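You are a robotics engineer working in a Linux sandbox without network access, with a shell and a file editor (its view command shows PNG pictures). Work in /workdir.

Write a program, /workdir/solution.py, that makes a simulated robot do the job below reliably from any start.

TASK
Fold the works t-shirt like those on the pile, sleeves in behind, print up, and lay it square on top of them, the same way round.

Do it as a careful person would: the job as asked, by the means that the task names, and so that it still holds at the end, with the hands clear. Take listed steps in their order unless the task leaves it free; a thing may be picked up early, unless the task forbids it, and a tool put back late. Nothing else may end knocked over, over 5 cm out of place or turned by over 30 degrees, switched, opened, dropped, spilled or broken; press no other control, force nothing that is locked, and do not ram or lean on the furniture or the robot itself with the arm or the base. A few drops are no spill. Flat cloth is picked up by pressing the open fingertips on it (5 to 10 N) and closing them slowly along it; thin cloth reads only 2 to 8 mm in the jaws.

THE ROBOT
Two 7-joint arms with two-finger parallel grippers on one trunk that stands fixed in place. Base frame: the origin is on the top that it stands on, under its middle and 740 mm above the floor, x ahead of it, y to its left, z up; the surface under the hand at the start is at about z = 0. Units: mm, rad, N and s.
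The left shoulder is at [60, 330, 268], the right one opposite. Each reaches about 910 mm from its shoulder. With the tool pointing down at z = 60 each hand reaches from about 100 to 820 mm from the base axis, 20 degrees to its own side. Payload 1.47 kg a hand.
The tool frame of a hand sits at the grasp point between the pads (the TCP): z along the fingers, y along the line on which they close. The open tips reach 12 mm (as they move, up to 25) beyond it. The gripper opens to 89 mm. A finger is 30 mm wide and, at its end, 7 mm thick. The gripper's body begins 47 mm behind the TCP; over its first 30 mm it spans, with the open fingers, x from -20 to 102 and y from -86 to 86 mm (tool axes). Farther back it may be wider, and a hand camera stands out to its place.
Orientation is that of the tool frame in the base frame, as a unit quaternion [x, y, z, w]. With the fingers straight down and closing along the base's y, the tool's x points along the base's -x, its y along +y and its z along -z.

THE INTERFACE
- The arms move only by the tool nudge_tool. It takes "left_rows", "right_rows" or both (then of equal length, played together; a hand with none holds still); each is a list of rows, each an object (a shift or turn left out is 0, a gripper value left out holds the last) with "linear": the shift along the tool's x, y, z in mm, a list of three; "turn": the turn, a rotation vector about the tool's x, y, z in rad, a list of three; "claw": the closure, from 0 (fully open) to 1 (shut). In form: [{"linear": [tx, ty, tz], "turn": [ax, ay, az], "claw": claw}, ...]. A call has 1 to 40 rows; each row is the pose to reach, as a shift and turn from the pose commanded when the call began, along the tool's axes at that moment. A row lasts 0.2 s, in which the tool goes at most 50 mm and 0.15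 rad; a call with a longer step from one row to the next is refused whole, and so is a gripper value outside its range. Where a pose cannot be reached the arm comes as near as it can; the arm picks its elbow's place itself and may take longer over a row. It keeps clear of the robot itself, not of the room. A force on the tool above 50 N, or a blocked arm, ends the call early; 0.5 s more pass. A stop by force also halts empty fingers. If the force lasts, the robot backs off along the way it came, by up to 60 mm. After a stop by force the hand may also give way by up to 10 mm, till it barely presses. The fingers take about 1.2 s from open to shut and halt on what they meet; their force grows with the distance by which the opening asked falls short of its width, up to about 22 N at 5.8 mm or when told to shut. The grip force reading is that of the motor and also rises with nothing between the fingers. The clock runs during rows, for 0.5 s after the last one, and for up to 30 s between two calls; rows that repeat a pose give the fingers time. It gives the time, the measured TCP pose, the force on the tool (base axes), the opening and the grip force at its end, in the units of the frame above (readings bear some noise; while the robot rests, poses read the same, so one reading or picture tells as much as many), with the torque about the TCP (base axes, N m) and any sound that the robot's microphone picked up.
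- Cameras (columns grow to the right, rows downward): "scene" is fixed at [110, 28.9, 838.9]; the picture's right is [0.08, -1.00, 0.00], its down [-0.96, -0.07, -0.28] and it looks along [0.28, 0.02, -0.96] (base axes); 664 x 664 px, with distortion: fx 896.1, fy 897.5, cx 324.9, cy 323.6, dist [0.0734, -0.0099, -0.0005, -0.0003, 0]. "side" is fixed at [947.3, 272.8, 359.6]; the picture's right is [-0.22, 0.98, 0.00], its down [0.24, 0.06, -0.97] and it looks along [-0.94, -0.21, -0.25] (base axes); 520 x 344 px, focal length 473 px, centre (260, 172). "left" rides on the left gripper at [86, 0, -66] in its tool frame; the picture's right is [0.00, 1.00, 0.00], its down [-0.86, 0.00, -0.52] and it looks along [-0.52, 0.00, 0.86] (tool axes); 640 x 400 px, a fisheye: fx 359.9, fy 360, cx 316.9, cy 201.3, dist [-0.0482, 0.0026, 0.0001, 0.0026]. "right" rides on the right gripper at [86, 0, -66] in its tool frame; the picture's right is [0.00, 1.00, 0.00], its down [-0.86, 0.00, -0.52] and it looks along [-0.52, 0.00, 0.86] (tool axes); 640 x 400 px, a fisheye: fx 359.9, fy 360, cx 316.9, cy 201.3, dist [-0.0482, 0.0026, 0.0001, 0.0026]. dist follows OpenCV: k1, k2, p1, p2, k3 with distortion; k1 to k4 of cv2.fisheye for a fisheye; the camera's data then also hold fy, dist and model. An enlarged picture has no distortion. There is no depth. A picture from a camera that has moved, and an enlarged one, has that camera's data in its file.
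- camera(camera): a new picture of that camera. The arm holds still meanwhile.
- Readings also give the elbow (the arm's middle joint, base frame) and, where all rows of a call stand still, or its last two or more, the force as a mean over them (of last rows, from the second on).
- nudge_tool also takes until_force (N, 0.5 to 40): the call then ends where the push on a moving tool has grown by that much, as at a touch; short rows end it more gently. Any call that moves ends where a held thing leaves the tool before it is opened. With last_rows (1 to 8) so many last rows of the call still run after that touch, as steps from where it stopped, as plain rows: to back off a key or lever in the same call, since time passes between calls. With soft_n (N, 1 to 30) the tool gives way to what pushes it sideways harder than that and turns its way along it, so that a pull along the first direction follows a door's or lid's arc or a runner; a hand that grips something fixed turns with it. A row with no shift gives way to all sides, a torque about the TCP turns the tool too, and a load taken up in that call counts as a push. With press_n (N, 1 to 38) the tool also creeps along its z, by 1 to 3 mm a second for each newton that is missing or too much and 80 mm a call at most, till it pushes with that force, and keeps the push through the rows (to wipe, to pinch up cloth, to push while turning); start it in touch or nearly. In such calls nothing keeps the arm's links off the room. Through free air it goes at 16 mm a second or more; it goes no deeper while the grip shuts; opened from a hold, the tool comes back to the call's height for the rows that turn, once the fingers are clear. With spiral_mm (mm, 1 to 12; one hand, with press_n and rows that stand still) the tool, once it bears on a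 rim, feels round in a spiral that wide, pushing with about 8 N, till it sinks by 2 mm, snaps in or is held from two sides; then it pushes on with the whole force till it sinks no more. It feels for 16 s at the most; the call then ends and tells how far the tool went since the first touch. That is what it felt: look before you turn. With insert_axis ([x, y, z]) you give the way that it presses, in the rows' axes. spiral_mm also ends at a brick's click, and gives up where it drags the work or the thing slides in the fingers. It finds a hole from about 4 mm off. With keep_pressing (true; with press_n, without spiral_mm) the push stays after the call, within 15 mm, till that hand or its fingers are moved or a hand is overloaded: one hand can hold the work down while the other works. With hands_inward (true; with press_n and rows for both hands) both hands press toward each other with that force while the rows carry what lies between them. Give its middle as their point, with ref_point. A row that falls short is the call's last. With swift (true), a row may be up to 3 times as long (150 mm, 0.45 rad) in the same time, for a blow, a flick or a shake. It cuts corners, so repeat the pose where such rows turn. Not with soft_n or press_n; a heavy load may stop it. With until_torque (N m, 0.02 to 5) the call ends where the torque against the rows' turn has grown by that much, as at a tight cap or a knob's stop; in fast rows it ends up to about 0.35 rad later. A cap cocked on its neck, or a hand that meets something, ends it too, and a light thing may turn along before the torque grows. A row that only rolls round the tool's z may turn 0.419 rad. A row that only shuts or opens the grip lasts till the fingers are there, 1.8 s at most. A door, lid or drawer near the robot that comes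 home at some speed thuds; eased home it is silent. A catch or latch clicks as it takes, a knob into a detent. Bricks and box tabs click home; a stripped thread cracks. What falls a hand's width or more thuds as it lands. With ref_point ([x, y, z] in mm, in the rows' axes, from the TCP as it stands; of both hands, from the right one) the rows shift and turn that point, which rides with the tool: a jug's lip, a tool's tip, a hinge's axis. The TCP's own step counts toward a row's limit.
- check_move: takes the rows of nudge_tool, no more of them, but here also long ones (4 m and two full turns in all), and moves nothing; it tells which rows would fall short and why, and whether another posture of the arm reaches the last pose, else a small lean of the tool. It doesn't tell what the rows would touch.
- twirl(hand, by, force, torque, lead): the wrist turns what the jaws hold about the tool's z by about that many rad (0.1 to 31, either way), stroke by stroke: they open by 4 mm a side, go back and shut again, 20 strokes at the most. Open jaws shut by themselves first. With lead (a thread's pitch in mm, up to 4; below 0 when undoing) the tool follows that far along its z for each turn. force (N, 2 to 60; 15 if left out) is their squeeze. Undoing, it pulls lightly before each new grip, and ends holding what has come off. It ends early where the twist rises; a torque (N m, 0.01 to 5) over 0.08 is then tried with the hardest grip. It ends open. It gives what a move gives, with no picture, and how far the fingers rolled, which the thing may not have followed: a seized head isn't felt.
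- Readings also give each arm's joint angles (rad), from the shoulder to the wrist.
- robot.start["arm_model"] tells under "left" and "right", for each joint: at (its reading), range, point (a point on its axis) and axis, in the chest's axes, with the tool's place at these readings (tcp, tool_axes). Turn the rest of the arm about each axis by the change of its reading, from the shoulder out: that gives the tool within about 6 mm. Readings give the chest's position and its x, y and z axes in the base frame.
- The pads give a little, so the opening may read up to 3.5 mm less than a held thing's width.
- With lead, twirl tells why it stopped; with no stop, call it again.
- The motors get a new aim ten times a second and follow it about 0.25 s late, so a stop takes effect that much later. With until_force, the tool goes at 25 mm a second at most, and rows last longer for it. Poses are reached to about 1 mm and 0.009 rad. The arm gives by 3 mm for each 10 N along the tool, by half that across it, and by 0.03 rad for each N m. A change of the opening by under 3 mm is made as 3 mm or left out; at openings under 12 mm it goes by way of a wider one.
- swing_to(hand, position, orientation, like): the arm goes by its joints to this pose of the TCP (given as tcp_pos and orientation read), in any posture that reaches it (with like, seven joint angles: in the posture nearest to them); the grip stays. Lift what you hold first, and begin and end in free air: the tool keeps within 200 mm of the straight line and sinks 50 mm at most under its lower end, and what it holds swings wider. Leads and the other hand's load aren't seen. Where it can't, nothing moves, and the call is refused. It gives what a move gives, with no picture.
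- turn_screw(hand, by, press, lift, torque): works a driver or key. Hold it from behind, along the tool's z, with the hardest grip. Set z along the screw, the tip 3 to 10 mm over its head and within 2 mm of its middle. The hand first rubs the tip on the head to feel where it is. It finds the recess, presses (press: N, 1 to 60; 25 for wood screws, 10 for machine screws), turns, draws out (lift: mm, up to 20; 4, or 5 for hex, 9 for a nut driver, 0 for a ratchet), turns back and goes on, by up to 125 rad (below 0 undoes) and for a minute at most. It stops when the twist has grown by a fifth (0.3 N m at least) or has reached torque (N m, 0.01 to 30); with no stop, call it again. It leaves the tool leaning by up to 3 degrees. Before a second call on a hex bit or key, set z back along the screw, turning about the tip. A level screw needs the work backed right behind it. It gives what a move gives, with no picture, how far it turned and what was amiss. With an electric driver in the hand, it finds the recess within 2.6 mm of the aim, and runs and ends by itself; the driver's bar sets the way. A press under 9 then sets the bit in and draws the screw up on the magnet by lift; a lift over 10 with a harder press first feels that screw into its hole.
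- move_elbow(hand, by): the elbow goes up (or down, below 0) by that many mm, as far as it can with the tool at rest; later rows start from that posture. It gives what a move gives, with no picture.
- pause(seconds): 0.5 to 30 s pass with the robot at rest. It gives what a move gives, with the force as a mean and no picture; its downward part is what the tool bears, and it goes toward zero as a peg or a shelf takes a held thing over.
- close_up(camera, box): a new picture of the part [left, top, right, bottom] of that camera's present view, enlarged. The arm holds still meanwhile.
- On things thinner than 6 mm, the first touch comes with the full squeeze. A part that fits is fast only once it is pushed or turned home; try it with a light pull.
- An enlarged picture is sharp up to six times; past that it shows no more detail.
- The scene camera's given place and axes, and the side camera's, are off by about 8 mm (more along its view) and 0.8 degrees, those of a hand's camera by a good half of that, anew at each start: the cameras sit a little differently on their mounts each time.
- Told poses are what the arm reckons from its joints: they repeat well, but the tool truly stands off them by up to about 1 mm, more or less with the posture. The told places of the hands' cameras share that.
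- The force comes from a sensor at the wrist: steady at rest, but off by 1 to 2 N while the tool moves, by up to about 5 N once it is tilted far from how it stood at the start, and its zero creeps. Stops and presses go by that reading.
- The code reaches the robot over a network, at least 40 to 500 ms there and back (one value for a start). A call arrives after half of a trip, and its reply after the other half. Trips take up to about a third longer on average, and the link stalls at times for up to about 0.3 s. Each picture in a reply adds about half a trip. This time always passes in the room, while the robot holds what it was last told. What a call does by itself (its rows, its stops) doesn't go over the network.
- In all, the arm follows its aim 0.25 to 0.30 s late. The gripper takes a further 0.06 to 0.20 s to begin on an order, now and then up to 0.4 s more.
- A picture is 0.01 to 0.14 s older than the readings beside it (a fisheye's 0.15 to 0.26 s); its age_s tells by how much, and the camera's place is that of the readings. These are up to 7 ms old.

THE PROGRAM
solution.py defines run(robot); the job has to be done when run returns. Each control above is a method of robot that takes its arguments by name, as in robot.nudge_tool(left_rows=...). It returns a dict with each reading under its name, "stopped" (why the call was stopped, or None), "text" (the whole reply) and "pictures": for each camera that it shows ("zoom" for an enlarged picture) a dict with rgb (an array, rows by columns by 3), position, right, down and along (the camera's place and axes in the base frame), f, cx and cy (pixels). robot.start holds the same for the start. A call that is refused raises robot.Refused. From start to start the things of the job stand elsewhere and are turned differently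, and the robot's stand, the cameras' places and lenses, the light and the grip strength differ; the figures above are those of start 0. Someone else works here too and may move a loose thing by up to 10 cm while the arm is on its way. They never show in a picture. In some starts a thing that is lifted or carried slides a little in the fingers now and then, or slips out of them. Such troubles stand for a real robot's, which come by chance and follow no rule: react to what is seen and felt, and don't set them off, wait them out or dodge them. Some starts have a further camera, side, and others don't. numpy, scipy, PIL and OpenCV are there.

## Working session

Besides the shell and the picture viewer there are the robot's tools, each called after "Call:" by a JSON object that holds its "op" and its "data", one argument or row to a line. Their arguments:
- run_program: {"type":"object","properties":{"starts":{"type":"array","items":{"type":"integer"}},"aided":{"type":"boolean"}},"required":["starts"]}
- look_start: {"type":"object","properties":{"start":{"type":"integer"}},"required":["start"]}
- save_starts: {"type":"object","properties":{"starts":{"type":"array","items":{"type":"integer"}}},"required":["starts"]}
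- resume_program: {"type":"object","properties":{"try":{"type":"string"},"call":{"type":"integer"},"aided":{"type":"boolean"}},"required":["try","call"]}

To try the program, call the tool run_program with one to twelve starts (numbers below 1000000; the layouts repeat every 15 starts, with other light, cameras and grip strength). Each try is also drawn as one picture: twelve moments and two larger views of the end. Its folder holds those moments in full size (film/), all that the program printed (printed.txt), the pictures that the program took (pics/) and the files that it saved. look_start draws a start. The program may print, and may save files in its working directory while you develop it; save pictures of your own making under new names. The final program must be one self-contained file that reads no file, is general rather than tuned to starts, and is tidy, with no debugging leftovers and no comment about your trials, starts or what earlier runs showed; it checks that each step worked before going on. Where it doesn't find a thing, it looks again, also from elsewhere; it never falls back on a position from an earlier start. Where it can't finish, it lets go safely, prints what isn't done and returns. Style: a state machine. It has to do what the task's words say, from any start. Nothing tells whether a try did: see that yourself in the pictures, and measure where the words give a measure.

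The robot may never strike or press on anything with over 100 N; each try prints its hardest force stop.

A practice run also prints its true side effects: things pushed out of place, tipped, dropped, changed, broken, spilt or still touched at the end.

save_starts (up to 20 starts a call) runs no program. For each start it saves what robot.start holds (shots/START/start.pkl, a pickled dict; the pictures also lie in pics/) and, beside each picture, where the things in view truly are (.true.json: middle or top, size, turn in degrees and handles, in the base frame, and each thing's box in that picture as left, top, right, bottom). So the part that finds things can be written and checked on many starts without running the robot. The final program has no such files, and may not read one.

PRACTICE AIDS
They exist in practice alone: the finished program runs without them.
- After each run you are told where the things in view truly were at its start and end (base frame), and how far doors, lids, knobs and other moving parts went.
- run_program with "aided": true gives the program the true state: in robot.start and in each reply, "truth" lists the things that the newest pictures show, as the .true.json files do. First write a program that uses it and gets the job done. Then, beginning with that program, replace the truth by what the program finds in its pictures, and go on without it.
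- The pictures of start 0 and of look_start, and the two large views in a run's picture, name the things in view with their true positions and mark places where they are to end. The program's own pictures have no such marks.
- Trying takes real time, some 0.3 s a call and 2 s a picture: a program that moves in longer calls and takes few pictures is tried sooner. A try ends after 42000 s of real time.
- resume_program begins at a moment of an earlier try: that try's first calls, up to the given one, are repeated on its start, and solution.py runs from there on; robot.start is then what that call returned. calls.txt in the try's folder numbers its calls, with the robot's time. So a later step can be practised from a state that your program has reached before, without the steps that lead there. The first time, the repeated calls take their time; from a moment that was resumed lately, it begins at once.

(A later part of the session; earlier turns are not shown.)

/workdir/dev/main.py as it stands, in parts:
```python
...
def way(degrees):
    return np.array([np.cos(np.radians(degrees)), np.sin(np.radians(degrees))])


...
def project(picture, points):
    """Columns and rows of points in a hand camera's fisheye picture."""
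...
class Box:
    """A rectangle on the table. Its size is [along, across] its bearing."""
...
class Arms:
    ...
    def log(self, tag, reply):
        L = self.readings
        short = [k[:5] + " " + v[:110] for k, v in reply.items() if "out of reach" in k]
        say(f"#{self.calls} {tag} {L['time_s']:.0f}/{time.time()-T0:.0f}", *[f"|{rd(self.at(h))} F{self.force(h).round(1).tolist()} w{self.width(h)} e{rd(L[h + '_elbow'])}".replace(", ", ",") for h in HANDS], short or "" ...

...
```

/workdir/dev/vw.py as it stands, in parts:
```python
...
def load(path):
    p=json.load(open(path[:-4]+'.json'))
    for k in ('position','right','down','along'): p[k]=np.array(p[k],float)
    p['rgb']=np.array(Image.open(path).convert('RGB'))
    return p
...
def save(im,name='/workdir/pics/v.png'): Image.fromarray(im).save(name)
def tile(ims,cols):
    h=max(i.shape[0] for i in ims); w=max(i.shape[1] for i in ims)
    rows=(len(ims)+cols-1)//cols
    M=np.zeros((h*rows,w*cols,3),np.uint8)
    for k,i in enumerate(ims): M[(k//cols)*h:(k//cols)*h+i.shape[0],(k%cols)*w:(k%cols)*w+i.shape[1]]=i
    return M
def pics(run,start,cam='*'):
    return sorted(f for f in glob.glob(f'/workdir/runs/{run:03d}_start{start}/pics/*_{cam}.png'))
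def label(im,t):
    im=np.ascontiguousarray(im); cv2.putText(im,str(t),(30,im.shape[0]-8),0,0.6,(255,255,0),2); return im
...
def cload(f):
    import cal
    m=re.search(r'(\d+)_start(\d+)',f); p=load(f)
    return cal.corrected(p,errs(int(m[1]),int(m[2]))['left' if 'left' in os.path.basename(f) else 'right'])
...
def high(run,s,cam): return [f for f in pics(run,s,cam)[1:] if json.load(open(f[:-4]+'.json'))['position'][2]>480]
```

Call:
{"op": "run_program", "data": {
  "starts": [90,91,92,93,94,95,96,97,98,99,100,101]
}}

```text
start 90: the program ran to its end; ended at 142 s after 78 calls; force stops 0; side effects: none; picture: runs/033_start90/film.png
truly, at the start (base frame, mm): blue works t-shirt middle [329.0, 128.0, 12.0], its own corners (two of the hem, then the upper outer ends) [[611.0, -99.0, 10.0], [572.0, 330.0, 2.0], [193.0, 444.0, 7.0], [191.0, -84.0, 40.0]], the middle of its top edge [181.0, 147.0, 2.0], 56% lying open; folded works t-shirt middle [397.0, 670.0, 29.0], turned 82.0 degrees; folded works t-shirt middle [382.0, 682.0, 9.0], turned 80.0 degrees
truly, at the end (base frame, mm): blue works t-shirt middle [411.0, 674.0, 51.0], its own corners (two of the hem, then the upper outer ends) [[285.0, 654.0, 46.0], [323.0, 735.0, 56.0], [328.0, 679.0, 47.0], [356.0, 703.0, 40.0]], the middle of its top edge [233.0, 688.0, 41.0], 30% lying open; yellow hex key middle [330.0, -780.0, 45.0], turned 90.0 degrees; folded works t-shirt middle [403.0, 672.0, 29.0], turned 84.0 degrees; folded works t-shirt middle [387.0, 682.0, 9.0], turned 82.0 degrees
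Done: the shirt lies folded on the pile.

start 91: the program ran to its end; ended at 123 s after 70 calls; force stops 0; side effects: none; picture: runs/033_start91/film.png
truly, at the start (base frame, mm): blue works t-shirt middle [327.0, 36.0, 12.0], its own corners (two of the hem, then the upper outer ends) [[621.0, -175.0, 10.0], [560.0, 250.0, 2.0], [176.0, 345.0, 7.0], [201.0, -183.0, 40.0]], the middle of its top edge [179.0, 47.0, 2.0], 56% lying open
truly, at the end (base frame, mm): blue works t-shirt middle [375.0, 607.0, 51.0], its own corners (two of the hem, then the upper outer ends) [[246.0, 575.0, 44.0], [286.0, 658.0, 45.0], [286.0, 591.0, 54.0], [321.0, 660.0, 40.0]], the middle of its top edge [198.0, 648.0, 41.0], 30% lying open; folded works t-shirt middle [347.0, 612.0, 9.0], turned 75.0 degrees; yellow hex key middle [330.0, -830.0, 45.0], turned 90.0 degrees
Done: the shirt lies folded on the pile.

start 92: the program ran to its end; ended at 160 s after 80 calls; force stops 0; side effects: none; picture: runs/033_start92/film.png
truly, at the start (base frame, mm): blue works t-shirt middle [319.0, 43.0, 12.0], its own corners (two of the hem, then the upper outer ends) [[592.0, -194.0, 10.0], [570.0, 236.0, 2.0], [196.0, 365.0, 7.0], [173.0, -164.0, 40.0]], the middle of its top edge [172.0, 68.0, 2.0], 56% lying open
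truly, at the end (base frame, mm): blue works t-shirt middle [320.0, 616.0, 51.0], its own corners (two of the hem, then the upper outer ends) [[186.0, 567.0, 42.0], [203.0, 642.0, 50.0], [278.0, 556.0, 53.0], [257.0, 651.0, 40.0]], the middle of its top edge [158.0, 580.0, 41.0], 28% lying open; folded works t-shirt middle [312.0, 614.0, 29.0], turned 101.0 degrees; folded works t-shirt middle [298.0, 608.0, 9.0], turned 99.0 degrees; yellow hex key middle [330.0, -830.0, 45.0], turned 90.0 degrees
Done: the shirt lies folded on the pile.

start 93: the program ran to its end; ended at 164 s after 77 calls; force stops 0; side effects: none; picture: runs/033_start93/film.png
truly, at the start (base frame, mm): blue works t-shirt middle [308.0, -146.0, 12.0], its own corners (two of the hem, then the upper outer ends) [[613.0, -341.0, 10.0], [528.0, 81.0, 2.0], [139.0, 154.0, 7.0], [194.0, -372.0, 40.0]], the middle of its top edge [159.0, -143.0, 2.0], 56% lying open
truly, at the end (base frame, mm): blue works t-shirt middle [373.0, 406.0, 52.0], its own corners (two of the hem, then the upper outer ends) [[281.0, 387.0, 45.0], [246.0, 462.0, 44.0], [310.0, 372.0, 52.0], [287.0, 443.0, 40.0]], the middle of its top edge [192.0, 375.0, 41.0], 29% lying open; folded works t-shirt middle [364.0, 404.0, 29.0], turned 99.0 degrees; folded works t-shirt middle [348.0, 396.0, 9.0], turned 98.0 degrees
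Done: the shirt lies folded on the pile.

start 94: the program ran to its end; ended at 172 s after 78 calls; force stops 0; side effects: none; picture: runs/033_start94/film.png
truly, at the start (base frame, mm): blue works t-shirt middle [333.0, 86.0, 12.0], its own corners (two of the hem, then the upper outer ends) [[620.0, -135.0, 10.0], [573.0, 292.0, 2.0], [192.0, 400.0, 7.0], [199.0, -129.0, 40.0]], the middle of its top edge [185.0, 102.0, 2.0], 57% lying open; folded works t-shirt middle [335.0, 588.0, 29.0], turned 88.0 degrees; folded works t-shirt middle [318.0, 599.0, 9.0], turned 86.0 degrees
truly, at the end (base frame, mm): blue works t-shirt middle [356.0, 588.0, 52.0], its own corners (two of the hem, then the upper outer ends) [[260.0, 576.0, 52.0], [248.0, 650.0, 44.0], [287.0, 541.0, 57.0], [287.0, 632.0, 40.0]], the middle of its top edge [176.0, 596.0, 41.0], 29% lying open; folded works t-shirt middle [341.0, 589.0, 29.0], turned 90.0 degrees; folded works t-shirt middle [324.0, 592.0, 9.0], turned 88.0 degrees; yellow hex key middle [330.0, -830.0, 45.0], turned 90.0 degrees
Done: the shirt lies folded on the pile.

start 95: the program ran to its end; ended at 168 s after 79 calls; force stops 0; side effects: none; picture: runs/033_start95/film.png
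truly, at the start (base frame, mm): blue works t-shirt middle [345.0, 77.0, 12.0], its own corners (two of the hem, then the upper outer ends) [[637.0, -137.0, 10.0], [580.0, 289.0, 2.0], [197.0, 388.0, 7.0], [216.0, -137.0, 40.0]], the middle of its top edge [197.0, 90.0, 2.0], 57% lying open
truly, at the end (base frame, mm): blue works t-shirt middle [377.0, 627.0, 52.0], its own corners (two of the hem, then the upper outer ends) [[274.0, 610.0, 45.0], [259.0, 682.0, 50.0], [290.0, 618.0, 60.0], [304.0, 674.0, 40.0]], the middle of its top edge [201.0, 639.0, 41.0], 29% lying open; folded works t-shirt middle [366.0, 627.0, 29.0], turned 89.0 degrees; folded works t-shirt middle [349.0, 633.0, 9.0], turned 87.0 degrees; yellow hex key middle [330.0, -830.0, 45.0], turned 90.0 degrees
Done: the shirt lies folded on the pile.

start 96: the program ran to its end; ended at 136 s after 68 calls; force stops 0; side effects: none; picture: runs/033_start96/film.png
truly, at the start (base frame, mm): blue works t-shirt middle [343.0, 70.0, 12.0], its own corners (two of the hem, then the upper outer ends) [[642.0, -133.0, 10.0], [570.0, 291.0, 2.0], [183.0, 375.0, 7.0], [222.0, -152.0, 41.0]], the middle of its top edge [194.0, 78.0, 2.0], 57% lying open; folded works t-shirt middle [389.0, 631.0, 29.0], turned 84.0 degrees
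truly, at the end (base frame, mm): blue works t-shirt middle [399.0, 634.0, 51.0], its own corners (two of the hem, then the upper outer ends) [[276.0, 619.0, 44.0], [279.0, 685.0, 50.0], [329.0, 584.0, 54.0], [341.0, 687.0, 40.0]], the middle of its top edge [231.0, 647.0, 41.0], 28% lying open; folded works t-shirt middle [390.0, 634.0, 29.0], turned 86.0 degrees; folded works t-shirt middle [373.0, 642.0, 9.0], turned 84.0 degrees; yellow hex key middle [330.0, -830.0, 45.0], turned 90.0 degrees
Done: the shirt lies folded on the pile.

start 97: the program ran to its end; ended at 175 s after 88 calls; force stops 0; side effects: none; picture: runs/033_start97/film.png
truly, at the start (base frame, mm): blue works t-shirt middle [320.0, -158.0, 12.0], its own corners (two of the hem, then the upper outer ends) [[641.0, -324.0, 10.0], [519.0, 88.0, 2.0], [125.0, 126.0, 7.0], [226.0, -393.0, 41.0]], the middle of its top edge [172.0, -168.0, 2.0], 56% lying open
truly, at the end (base frame, mm): blue works t-shirt middle [402.0, 438.0, 52.0], its own corners (two of the hem, then the upper outer ends) [[303.0, 370.0, 50.0], [270.0, 432.0, 48.0], [357.0, 394.0, 62.0], [318.0, 458.0, 40.0]], the middle of its top edge [242.0, 388.0, 41.0], 28% lying open; folded works t-shirt middle [393.0, 432.0, 29.0], turned 109.0 degrees; folded works t-shirt middle [379.0, 432.0, 9.0], turned 107.0 degrees
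Done: the shirt lies folded on the pile.

start 98: the program ran to its end; ended at 143 s after 67 calls; force stops 0; side effects: none; picture: runs/033_start98/film.png
truly, at the start (base frame, mm): blue works t-shirt middle [348.0, 75.0, 12.0], its own corners (two of the hem, then the upper outer ends) [[635.0, -146.0, 10.0], [588.0, 281.0, 2.0], [207.0, 389.0, 7.0], [215.0, -140.0, 40.0]], the middle of its top edge [200.0, 91.0, 2.0], 57% lying open; folded works t-shirt middle [361.0, 620.0, 29.0], turned 73.0 degrees; folded works t-shirt middle [350.0, 623.0, 9.0], turned 71.0 degrees
truly, at the end (base frame, mm): blue works t-shirt middle [376.0, 619.0, 51.0], its own corners (two of the hem, then the upper outer ends) [[186.0, 579.0, 41.0], [249.0, 679.0, 49.0], [297.0, 600.0, 49.0], [352.0, 652.0, 48.0]], the middle of its top edge [229.0, 661.0, 48.0], 28% lying open; folded works t-shirt middle [373.0, 619.0, 29.0], turned 75.0 degrees; folded works t-shirt middle [360.0, 621.0, 9.0], turned 73.0 degrees; yellow hex key middle [330.0, -830.0, 45.0], turned 90.0 degrees
Done: the shirt lies folded on the pile.

start 99: the program ran to its end; ended at 140 s after 78 calls; force stops 0; side effects: none; picture: runs/033_start99/film.png
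truly, at the start (base frame, mm): blue works t-shirt middle [325.0, -90.0, 12.0], its own corners (two of the hem, then the upper outer ends) [[606.0, -318.0, 10.0], [570.0, 110.0, 2.0], [192.0, 228.0, 7.0], [186.0, -301.0, 40.0]], the middle of its top edge [178.0, -70.0, 2.0], 56% lying open; folded works t-shirt middle [342.0, 466.0, 29.0], turned 92.0 degrees; folded works t-shirt middle [324.0, 471.0, 9.0], turned 89.0 degrees
truly, at the end (base frame, mm): blue works t-shirt middle [352.0, 473.0, 51.0], its own corners (two of the hem, then the upper outer ends) [[239.0, 426.0, 50.0], [225.0, 508.0, 51.0], [294.0, 424.0, 59.0], [298.0, 497.0, 40.0]], the middle of its top edge [179.0, 464.0, 41.0], 29% lying open; folded works t-shirt middle [343.0, 470.0, 29.0], turned 94.0 degrees; folded works t-shirt middle [328.0, 469.0, 9.0], turned 92.0 degrees
Done: the shirt lies folded on the pile.

start 100: the program ran to its end; ended at 144 s after 78 calls; force stops 0; side effects: none; picture: runs/033_start100/film.png
truly, at the start (base frame, mm): blue works t-shirt middle [342.0, -59.0, 12.0], its own corners (two of the hem, then the upper outer ends) [[631.0, -277.0, 10.0], [581.0, 150.0, 2.0], [199.0, 254.0, 8.0], [211.0, -277.0, 41.0]], the middle of its top edge [196.0, -43.0, 2.0], 57% lying open
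truly, at the end (base frame, mm): blue works t-shirt middle [371.0, 485.0, 52.0], its own corners (two of the hem, then the upper outer ends) [[273.0, 489.0, 50.0], [277.0, 556.0, 46.0], [290.0, 461.0, 60.0], [298.0, 549.0, 40.0]], the middle of its top edge [188.0, 507.0, 41.0], 29% lying open; folded works t-shirt middle [362.0, 482.0, 29.0], turned 81.0 degrees; folded works t-shirt middle [348.0, 489.0, 9.0], turned 79.0 degrees
Done: the shirt lies folded on the pile.

start 101: the program ran to its end; ended at 172 s after 81 calls; force stops 0; side effects: none; picture: runs/033_start101/film.png
truly, at the start (base frame, mm): blue works t-shirt middle [326.0, 44.0, 12.0], its own corners (two of the hem, then the upper outer ends) [[616.0, -172.0, 10.0], [562.0, 254.0, 2.0], [179.0, 355.0, 7.0], [196.0, -173.0, 41.0]], the middle of its top edge [178.0, 57.0, 2.0], 56% lying open; folded works t-shirt middle [363.0, 599.0, 29.0], turned 94.0 degrees; folded works t-shirt middle [347.0, 603.0, 9.0], turned 91.0 degrees
truly, at the end (base frame, mm): blue works t-shirt middle [375.0, 604.0, 52.0], its own corners (two of the hem, then the upper outer ends) [[261.0, 570.0, 43.0], [250.0, 648.0, 49.0], [324.0, 555.0, 57.0], [316.0, 644.0, 40.0]], the middle of its top edge [209.0, 601.0, 41.0], 28% lying open; folded works t-shirt middle [368.0, 601.0, 29.0], turned 95.0 degrees; folded works t-shirt middle [352.0, 598.0, 9.0], turned 93.0 degrees; yellow hex key middle [330.0, -830.0, 45.0], turned 90.0 degrees
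Done: the shirt lies folded on the pile.
```

```bash
cd /workdir; dev/py pk.py 33 -2; for d in runs/033_start*; do s=${d##*start}; echo "$s $(grep -h '   edge' $d/log.txt | tr '\n' ' ') $(grep -h 'depth' $d/log.txt | tr '\n' ' ') $(grep '^half' $d/log.txt | sed 's/.*skew/skew/;s/sides.*//' | tr '\n' ' ') $(grep '^slack' $d/log.txt | tr '\n' ' ')" | tr -s ' '; done
```

```text
90 Box([388, 138] -7.1 [363, 286]) print Box([343, 140] -4.8 [38, 183]) [-52, -3] top 
91 Box([387, 150] -5.8 [366, 293]) print Box([339, 160] -3.8 [36, 182]) [-51, 1] top 
92 Box([389, 154] -5.1 [353, 284]) print Box([351, 154] -4.3 [36, 183]) [-42, -3] top 
93 Box([394, 129] -5.7 [371, 281]) print Box([344, 134] -6.1 [38, 183]) [-55, -2] top 
94 Box([391, 148] -6.1 [377, 285]) print Box([341, 155] -6.5 [36, 185]) [-50, -2] top 
95 Box([386, 133] -5.7 [373, 292]) print Box([335, 139] -6.4 [37, 186]) [-56, 0] top 
96 Box([399, 137] -5.4 [364, 285]) print Box([356, 138] -5.2 [37, 181]) [-45, -3] top 
97 Box([408, 127] 3.5 [351, 282]) print Box([360, 127] 2.9 [36, 180]) [-48, 2] top 
98 Box([382, 148] -3.7 [352, 300]) print Box([350, 151] -4.2 [34, 177]) [-34, -1] top 
99 Box([384, 137] -4.6 [359, 286]) print Box([343, 140] -5.0 [36, 184]) [-49, -1] top 
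100 Box([383, 162] -3.8 [372, 281]) print Box([332, 164] -5.9 [37, 178]) [-58, 1] top 
101 Box([387, 135] -5.6 [363, 283]) print Box([344, 144] -5.6 [37, 185]) [-50, 3] top 
100 edge [156, 114] [154, 114] edge [165, -214] [165, -214] depth 12 depth 12 skew -1.1 length 371 collar 9 skew -0.9 length 373 collar 1 slack [8, 18] v [94, 341] slack [-1, 5] v [99, 343] 
101 edge [141, 212] [138, 211] edge [152, -117] [154, -117] depth 12 depth 12 skew -1.4 length 355 collar 9 skew -1.7 length 358 collar 6 slack [2, 15] v [65, 326] slack [-1, 2] v [69, 328] 
90 edge [153, 303] [142, 303] edge [152, -27] [145, -27] depth 23 depth 12 skew 0.5 length 364 collar 15 skew 0.6 length 366 collar 4 slack [16, 6] v [88, 338] slack [3, 1] v [92, 340] 
91 edge [138, 207] [135, 207] edge [159, -124] [155, -125] depth 12 depth 12 skew 1.1 length 369 collar 4 slack [2, 8] v [99, 343] 
92 edge [148, 226] [141, 227] edge [136, -102] [133, -102] depth 12 depth 12 skew -0.5 length 346 collar 7 skew -0.1 length 348 collar 3 slack [5, 11] v [62, 318] slack [4, 7] v [62, 319] 
93 edge [111, 9] [108, 9] edge [150, -318] [144, -319] depth 12 depth 22 skew -1.4 length 366 collar 13 skew -1.7 length 369 collar 5 slack [7, 16] v [84, 336] slack [-3, 3] v [89, 338] 
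94 edge [148, 262] [144, 262] edge [158, -69] [157, -69] depth 12 depth 12 skew -2.4 length 365 collar 13 skew -2.0 length 367 collar 7 slack [6, 15] v [85, 336] slack [1, 0] v [90, 339] 
95 edge [162, 246] [159, 246] edge [176, -84] [174, -84] depth 12 depth 12 skew -2.2 length 365 collar 21 skew -2.2 length 370 collar 2 slack [20, 21] v [84, 335] slack [1, 2] v [93, 340] 
96 edge [152, 236] [148, 235] edge [178, -93] [172, -94] depth 12 depth 12 skew -0.0 length 353 collar 2 slack [6, 8] v [65, 326] 
97 edge [114, -16] [108, -18] edge [177, -339] [169, -340] depth 12 depth 12 skew -1.5 length 356 collar 12 skew -1.5 length 359 collar 7 skew -1.2 length 360 collar 6 slack [14, 15] v [67, 327] slack [9, 8] v [74, 331] slack [7, 5] v [76, 332] 
98 edge [168, 246] [162, 246] edge [174, -82] [169, -83] depth 12 depth 12 skew 3.6 length 336 collar 7 slack [-7, 4] v [62, 311] 
99 edge [156, 86] [147, 86] edge [154, -243] [147, -243] depth 12 depth 12 skew -0.8 length 353 collar 10 skew 0.1 length 356 collar 7 slack [7, 11] v [62, 323] slack [1, 4] v [67, 327] 
```

View /workdir/pics/v.png

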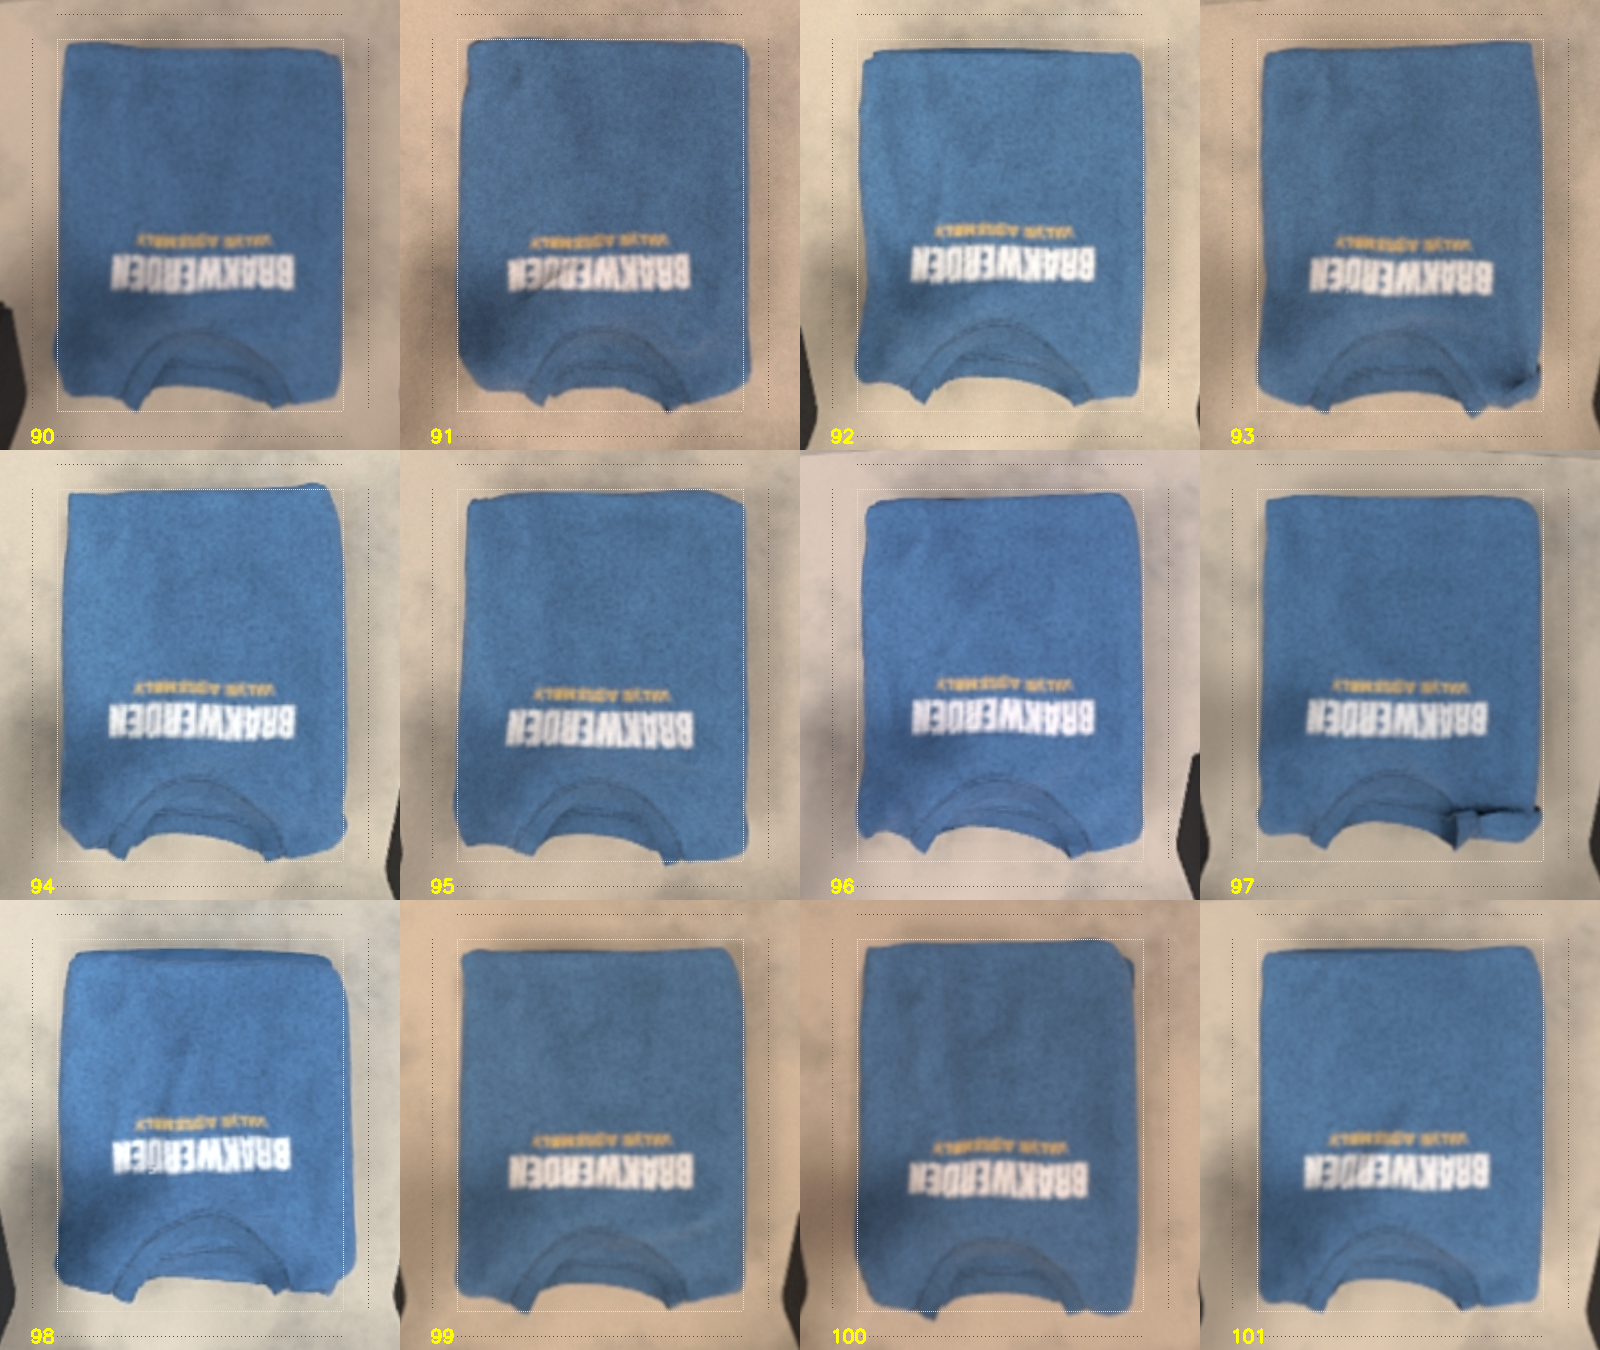

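```bash
cd /workdir; cat > dev/ln.py <<'E'
import glob,re,sys,numpy as np
H={22:306,23:304,24:307}
rows=[]
for r in map(int,sys.argv[1:]):
  for d in sorted(glob.glob(f'/workdir/runs/{r:03d}_start*')):
    t=open(d+'/log.txt').read(); s=int(d.split('start')[1])
    h=re.search(r'skew (\S+) length (\d+) collar (\S+) sides \[(\S+), (\S+)\]',t)
    if not h or t.count('== fold_across')>1: continue
    a=t.split('== fold_across')[0]; f=t.split('== fold_across')[1].split('== ')[0]
    T=[list(map(float,x)) for x in re.findall(r'tension (\S+) (\S+) (\S+)',f)]
    last=[l for l in a.split('\n') if l.startswith('#')][-1]; w=re.findall(r'w([\d.]+)',last)
    W=[re.findall(r' w([\d.]+)',l) for l in f.split('\n') if l.startswith('#')]
    b=re.search(r'half Box\(\[(\S+), (\S+)\] (\S+) \[(\S+), (\S+)\]',t)
    tm=re.findall(r'#\d+ \S+ (\d+)/',t)
    rows.append((int(h[2])-H.get(r,306),f"{r} {s} len {h[2]} skew {h[1]} col {h[3]} print {b[1]},{b[2]} sz {b[5]} w0 {w} w1 {W[-4]} T {[(x[1],int(x[2])) for x in T[-3:]]} dep {re.findall(r'depth (.d*[0-9]*)',a)} t{tm[3]}".replace("'","")))
for k,l in sorted(rows): print(k,l)
E
dev/py ln.py 23 24 33
```

```text
30 33 98 len 336 skew 3.6 col 7 print 365,-304 sz 179 w0 [3.6, 5.0] w1 [3.6, 4.7] T [(1.1, 382), (1.1, 394)] dep [12, 12] t12
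40 33 92 len 346 skew -0.5 col 7 print 356,-302 sz 183 w0 [3.6, 5.3] w1 [3.6, 5.3] T [(1.8, 404), (2.1, 409), (3.0, 415)] dep [12, 12] t11
42 24 86 len 349 skew 3.1 col 14 print 357,-296 sz 182 w0 [4.0, 4.8] w1 [4.0, 4.8] T [(1.4, 407), (2.0, 415), (2.5, 421)] dep [6, 6] t10
43 24 87 len 350 skew 0.9 col 12 print 363,-301 sz 181 w0 [4.1, 5.3] w1 [3.6, 4.4] T [(0.9, 392), (1.7, 404), (1.7, 411)] dep [6, 6] t13
47 33 96 len 353 skew -0.0 col 2 print 361,-303 sz 183 w0 [5.0, 4.3] w1 [3.2, 4.3] T [(0.9, 393), (1.7, 405), (2.5, 412)] dep [12, 12] t11
47 33 99 len 353 skew -0.8 col 10 print 364,-302 sz 180 w0 [3.9, 5.3] w1 [3.9, 4.8] T [(1.2, 396), (1.8, 405), (2.8, 412)] dep [12, 12] t12
48 24 62 len 355 skew -2.1 col 12 print 355,-302 sz 177 w0 [5.3, 5.9] w1 [5.3, 5.5] T [(1.9, 402), (2.2, 407), (2.8, 412)] dep [6, 6] t16
48 24 76 len 355 skew -1.2 col 8 print 369,-304 sz 181 w0 [3.6, 3.9] w1 [3.3, 3.9] T [(1.3, 406), (2.0, 415), (3.0, 420)] dep [6, 6] t12
48 24 89 len 355 skew -3.5 col 12 print 356,-301 sz 179 w0 [6.0, 3.6] w1 [4.0, 3.6] T [(1.3, 379), (1.8, 387), (2.4, 393)] dep [6, 6] t11
49 24 82 len 356 skew -0.4 col 15 print 369,-302 sz 185 w0 [4.0, 4.0] w1 [3.6, 4.0] T [(0.6, 391), (1.5, 405), (2.5, 413)] dep [6, 6] t16
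49 33 101 len 355 skew -1.4 col 9 print 358,-308 sz 182 w0 [4.4, 4.4] w1 [4.4, 4.4] T [(1.4, 401), (2.2, 410), (2.9, 415)] dep [12, 12] t18
50 33 97 len 356 skew -1.5 col 12 print 359,-302 sz 179 w0 [4.7, 3.6] w1 [4.7, 3.6] T [(0.7, 393), (1.4, 405), (2.8, 414)] dep [12, 12] t16
53 24 83 len 360 skew -0.7 col 13 print 361,-308 sz 182 w0 [3.6, 4.8] w1 [3.6, 4.8] T [(1.5, 402), (2.1, 408), (2.9, 414)] dep [6, 6] t11
54 23 73 len 358 skew -0.4 col 10 print 354,-293 sz 183 w0 [5.0, 4.3] w1 [4.3, 4.3] T [(1.1, 388), (1.6, 396), (2.1, 401)] dep [12, 6] t16
56 23 61 len 360 skew 2.6 col 4 print 360,-298 sz 184 w0 [4.0, 4.0] w1 [4.0, 4.0] T [(0.8, 399), (1.2, 405), (1.6, 411)] dep [12, 6] t15
56 24 84 len 363 skew -3.6 col 17 print 360,-311 sz 180 w0 [3.6, 4.3] w1 [3.6, 4.0] T [(1.1, 383), (1.9, 393), (2.5, 399)] dep [6, 6] t12
56 24 85 len 363 skew -3.0 col 12 print 355,-306 sz 183 w0 [5.1, 4.1] w1 [3.1, 4.1] T [(0.7, 379), (1.4, 393), (1.6, 401)] dep [6, 6] t12
57 23 60 len 361 skew 0.7 col 15 print 357,-295 sz 178 w0 [4.0, 4.0] w1 [4.0, 4.0] T [(1.1, 387), (1.6, 396), (2.3, 401)] dep [12, 6] t17
57 23 67 len 361 skew -0.2 col 14 print 353,-301 sz 183 w0 [4.0, 4.5] w1 [4.0, 4.5] T [(1.2, 384), (1.6, 392), (2.2, 397)] dep [12, 6] t17
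57 24 48 len 364 skew -2.2 col 16 print 355,-310 sz 182 w0 [4.0, 4.7] w1 [3.1, 4.0] T [(1.1, 390), (2.2, 400), (2.9, 406)] dep [6, 15] t14
58 23 70 len 362 skew 0.5 col 4 print 357,-302 sz 184 w0 [4.9, 3.5] w1 [4.1, 3.5] T [(0.8, 385), (1.3, 395), (2.2, 402)] dep [12, 6] t11
58 33 90 len 364 skew 0.5 col 15 print 359,-295 sz 182 w0 [4.0, 4.0] w1 [4.0, 4.0] T [(1.9, 385), (2.1, 391), (2.8, 397)] dep [23, 12] t15
59 33 94 len 365 skew -2.4 col 13 print 355,-313 sz 186 w0 [5.2, 3.6] w1 [4.7, 3.6] T [(1.1, 405), (2.0, 415), (2.5, 421)] dep [12, 12] t18
59 33 95 len 365 skew -2.2 col 21 print 350,-308 sz 182 w0 [4.0, 4.4] w1 [4.0, 3.6] T [(0.8, 393), (1.8, 404), (2.5, 410)] dep [12, 12] t12
60 33 93 len 366 skew -1.4 col 13 print 352,-311 sz 183 w0 [4.0, 4.4] w1 [4.0, 4.0] T [(1.0, 392), (1.9, 403), (2.8, 409)] dep [12, 22] t17
61 23 68 len 365 skew -0.6 col 14 print 348,-301 sz 180 w0 [4.6, 4.2] w1 [4.6, 4.2] T [(1.3, 384), (1.4, 389), (2.2, 394)] dep [12, 6] t10
62 23 64 len 366 skew -1.4 col 9 print 358,-310 sz 185 w0 [4.0, 4.3] w1 [4.0, 4.3] T [(1.6, 394), (2.0, 398), (2.6, 403)] dep [12, 6] t10
63 33 91 len 369 skew 1.1 col 4 print 355,-305 sz 185 w0 [3.9, 3.7] w1 [3.9, 3.7] T [(1.7, 406), (2.2, 412), (2.8, 417)] dep [12, 12] t10
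65 23 74 len 369 skew -1.3 col 16 print 346,-299 sz 182 w0 [6.1, 5.1] w1 [5.1, 5.1] T [(0.7, 378), (1.4, 385), (1.5, 389)] dep [12, 6] t12
65 24 81 len 372 skew -0.1 col 18 print 353,-303 sz 186 w0 [6.5, 6.0] w1 [4.1, 4.3] T [(1.8, 398), (2.3, 404), (2.9, 410)] dep [6, 6] t10
65 33 100 len 371 skew -1.1 col 9 print 350,-309 sz 186 w0 [3.9, 4.5] w1 [3.9, 4.5] T [(1.0, 378), (1.5, 389), (2.5, 396)] dep [12, 12] t12
67 23 72 len 371 skew -1.7 col 6 print 353,-307 sz 184 w0 [4.2, 4.2] w1 [4.2, 3.4] T [(0.9, 394), (1.2, 401), (1.8, 406)] dep [12, 6] t14
73 24 75 len 380 skew -2.2 col 8 print 345,-305 sz 186 w0 [3.5, 4.3] w1 [3.5, 4.1] T [(1.7, 390), (2.3, 397), (3.0, 402)] dep [6, 6] t15
```

```bash
cd /workdir; cat > dev/ed.py <<'E'
from vw import *
import os; os.chdir('/tmp')
import main as M
r=int(sys.argv[1]); ims=[]
for d in sorted(glob.glob(f'/workdir/runs/{r:03d}_start*')):
    t=open(d+'/log.txt').read(); s=int(d.split('start')[1])
    turn=int(re.search(r'grips (-?\d+)',t)[1]); E=[np.array(list(map(float,x))) for x in re.findall(r'   edge \[.*?\] \[(\S+), (\S+)\]',t)]
    ln=re.search(r'skew (\S+) length (\d+)',t); two=[]
    for hand,p in zip(M.HANDS,E):
        f=[f for f in pics(r,s,hand)[1:] if json.load(open(f[:-4]+'.json'))['position'][2]<200]
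        pic=cload(f[0]); w=M.way(turn); V,U=np.meshgrid(np.arange(70,-35,-.6),np.arange(60,-60,-.6),indexing='ij')
        X=np.dstack([p[0]+V*w[0]-U*w[1],p[1]+V*w[1]+U*w[0],np.full(V.shape,6.)]); im=cv2.remap(pic['rgb'],*M.project(pic,X),cv2.INTER_LINEAR)
        im[117,60:140:2]=(255,0,0); im[97,58]=im[97,142]=(255,255,0); cv2.rectangle(im,(58,72),(142,122),(255,255,0),1); two.append(im)
    ims.append((int(ln[2]),label(np.hstack(two),f'{s} {ln[2]} {ln[1]}')))
save(tile([i for _,i in sorted(ims,key=lambda x:x[0])],4))
E
dev/py ed.py 33
```

```text
(no output)
```

View /workdir/pics/v.png

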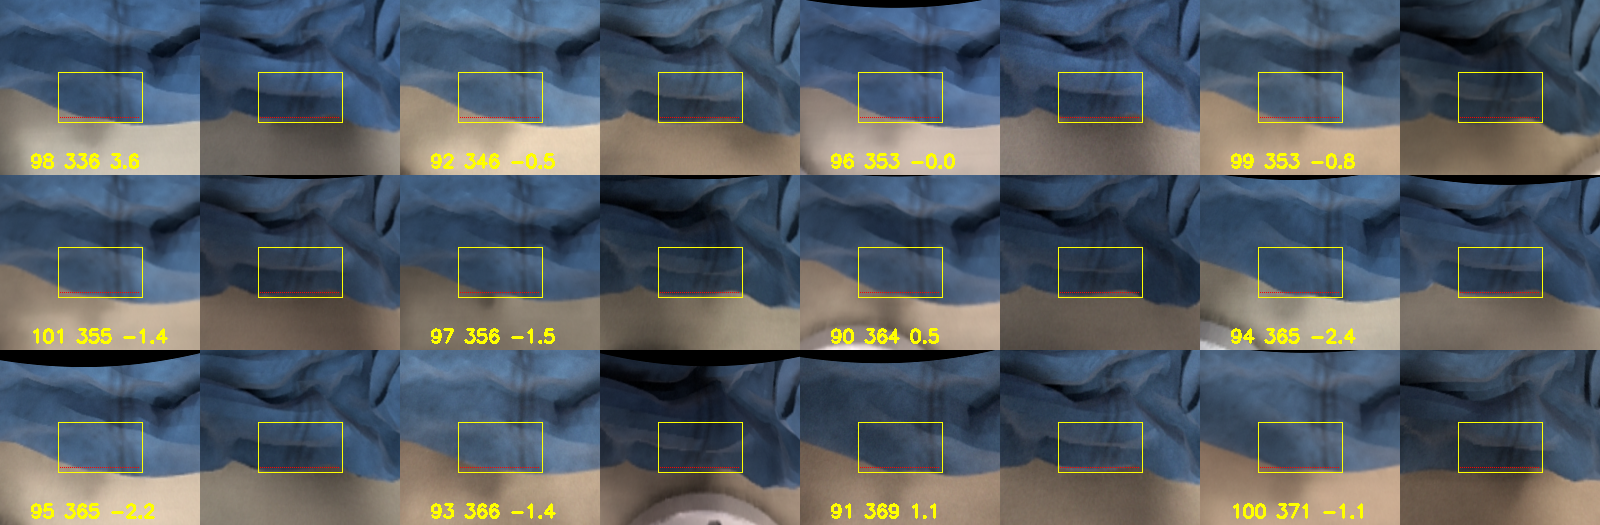

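```bash
cd /workdir; for d in 022_start48 023_start62 033_start98 024_start87 024_start85; do echo $d; grep tension runs/$d/log.txt | tr '\n' ';' | sed 's/ *tension//g'; echo; done; python3 - <<'E'
import json
for t in json.load(open('/workdir/shots/9/pics/000_side.true.json'))['things']: print(t)
E
sed -n '/== fold_across/,/== measure/p' runs/033_start98/log.txt | cut -c1-230
```

```text
022_start48
 0 0.1 378; 16 0.7 393; 31 1.7 408; 40 2.6 416; 46 2.2 422;
023_start62
 0 0.5 379; 12 1.2 391; 20 1.4 398; 27 1.0 405;
033_start98
 0 1.1 382; 11 1.1 394;
024_start87
 0 0.0 379; 14 0.9 392; 26 1.7 404; 32 1.7 411;
024_start85
 0 0.7 379; 13 1.4 393; 22 1.6 401;
{'name': 'blue works t-shirt', 'centre': [325.0, -90.0, 12.0], 'corners': [[164.0, -322.0, 15.0], [606.0, -318.0, 10.0], [570.0, 110.0, 2.0], [192.0, 228.0, 7.0]], 'top_z': 56.0, 'own_corners': [[606.0, -318.0, 10.0], [570.0, 110.0, 2.0], [192.0, 228.0, 7.0], [186.0, -301.0, 40.0]], 'lies_open': 0.56, 'neck': [178.0, -70.0, 2.0], 'box': [102, 217, 499, 344]}
== fold_across
#25 nudge 48/882 |[253,-98,666,180,-12,-40] F[0.2,-1.6,0.5] w3.6 e[94,292,561] |[249,-480,654,-180,-5,-18] F[0.5,0.6,-1.0] w4.7 e[54,-339,566]   
   tension 0 1.1 382
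#26 nudge 49/927 |[254,-92,665,180,-12,-40] F[0.0,-1.6,1.1] w3.6 e[90,295,562] |[250,-486,654,-180,-5,-18] F[-0.1,0.6,-0.6] w4.7 e[55,-339,566]   
   tension 11 1.1 394
#27 nudge 50/969 |[254,-95,665,180,-12,-40] F[0.2,-1.2,0.6] w3.6 e[91,294,562] |[250,-484,654,-180,-5,-19] F[0.3,0.9,-0.5] w4.7 e[54,-339,565]   
#28 nudge 57/1407 |[307,-113,88,180,-22,0] F[-0.1,-0.9,-0.4] w3.6 e[197,212,504] |[317,-488,84,-180,-22,0] F[-0.1,0.2,-0.5] w4.7 e[96,-351,563]   
#29 nudge 59/1666 |[278,-112,35,180,-22,0] F[0.1,-0.8,1.5] w3.6 e[206,202,493] |[290,-488,35,-180,-22,0] F[1.1,-0.1,3.7] w4.7 e[116,-356,559]   
#30 nudge 61/1830 |[297,-111,101,180,-22,0] F[-0.4,-1.2,-0.6] w44.6 e[193,219,510] |[310,-488,101,-180,-22,0] F[0.1,-0.4,-0.2] w44.6 e[76,-349,565]   
#31 nudge 64/1841 |[381,148,261,180,0,0] F[-0.2,-0.1,0.3] w88.6 e[2,337,560] |[401,-451,260,-180,0,0] F[-0.1,-0.3,-0.5] w88.6 e[-6,-338,558]   
== measure_half
```

View /workdir/runs/033_start98/film.png

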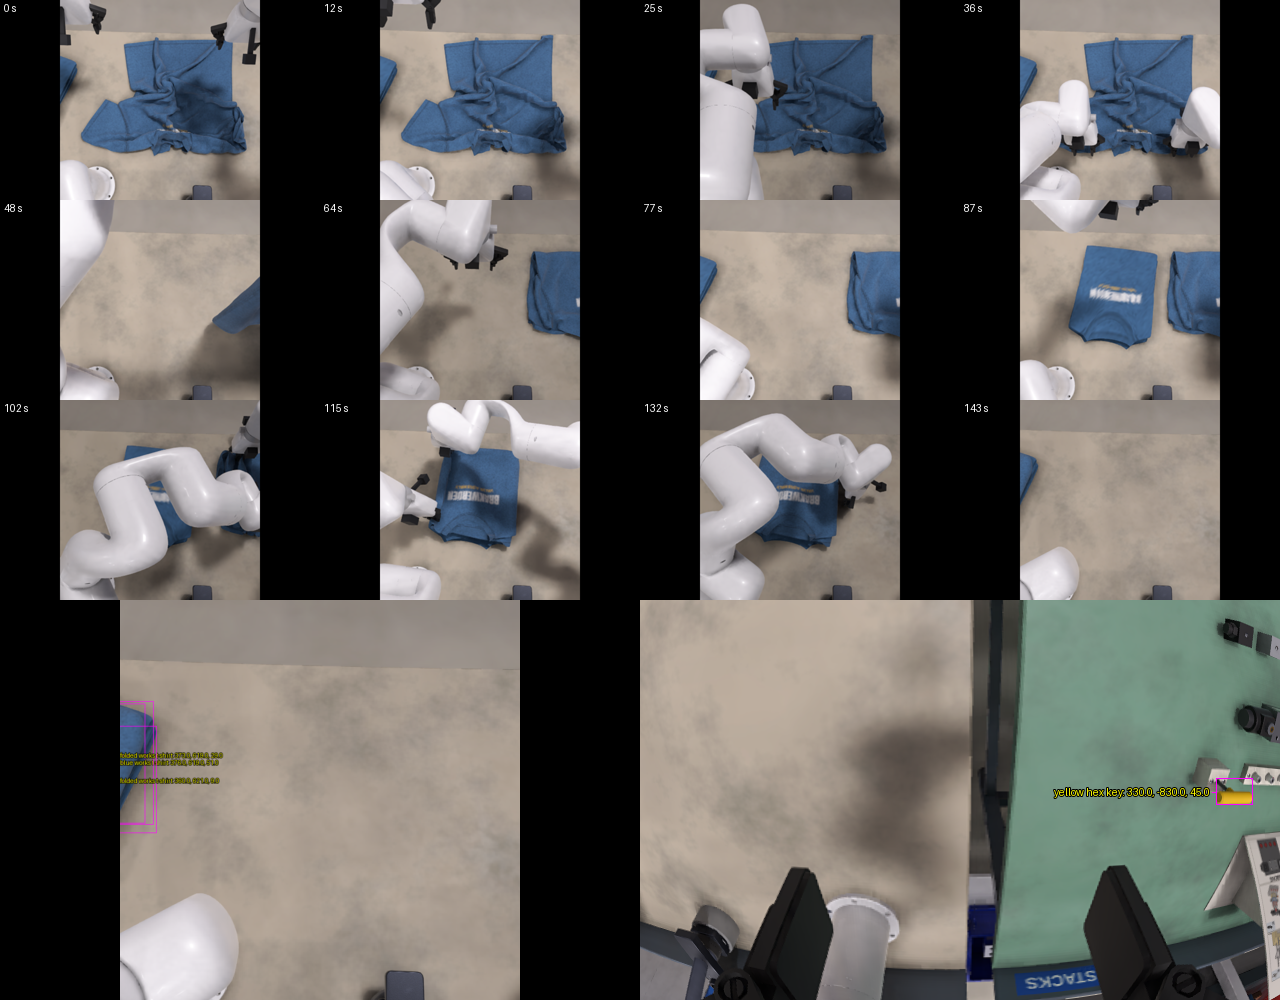

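```bash
cd /workdir; python3 - <<'E'
import json,glob
n=0
for f in sorted(glob.glob('/workdir/shots/*/pics/*.true.json')):
    for t in json.load(open(f))['things']:
        if 'folded' in t['name'] and n<3: print(f,t); n+=1
E
cat > dev/pl.py <<'E'
from vw import *
import os; os.chdir('/tmp')
import main as M
ims=[]
for s in (90,94,98,101):
    L=open(f'/workdir/runs/033_start{s}/log.txt').read()
    x,y,t=map(float,re.findall(r'-?[\d.]+',re.findall(r'\npile Box.*',L)[-1])[:3]); x-=4
    p=cload(high(33,s,'left')[-3]); a=M.way(t); b=M.way(t+90)
    V,U=np.meshgrid(np.arange(225,-225,-1.),np.arange(200,-200,-1.),indexing='ij')
    X=np.dstack([x+V*a[0]+U*b[0],y+V*a[1]+U*b[1],np.full(V.shape,34.)])
    im=cv2.remap(p['rgb'],*M.project(p,X),cv2.INTER_LINEAR)
    for r in (225-186,225+186): im[r,200-143:200+143:2]=(255,255,0)
    for c in (200-143,200+143): im[225-186:225+186:2,c]=(255,255,0)
    ims.append(label(im,s)); print(re.findall(r'\npile Box.*',L)[-1])
save(tile(ims,4))
E
dev/py pl.py
```

```text
/workdir/shots/1/pics/000_left.true.json {'name': 'folded works t-shirt', 'centre': [350.0, 607.0, 29.0], 'size': [286.0, 372.0, 20.0], 'yaw': 75.0, 'tilt': 0, 'foot_top_z': [20.0, 39.0], 'box': [394, -173, 705, 207]}
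/workdir/shots/1/pics/000_left.true.json {'name': 'folded works t-shirt', 'centre': [338.0, 612.0, 9.0], 'size': [286.0, 372.0, 20.0], 'yaw': 72.0, 'tilt': 0, 'foot_top_z': [-4.0, 22.0], 'box': [411, -117, 586, 143]}
/workdir/shots/1/pics/000_right.true.json {'name': 'folded works t-shirt', 'centre': [350.0, 607.0, 29.0], 'size': [286.0, 372.0, 20.0], 'yaw': 75.0, 'tilt': 0, 'foot_top_z': [20.0, 39.0], 'box': [583, -46, 704, 186]}

pile Box([395, 138] -5.5 [350, 279])

pile Box([391, 153] -5.4 [355, 283])

pile Box([384, 149] -5.4 [352, 282])

pile Box([393, 136] -5.5 [354, 283])
```

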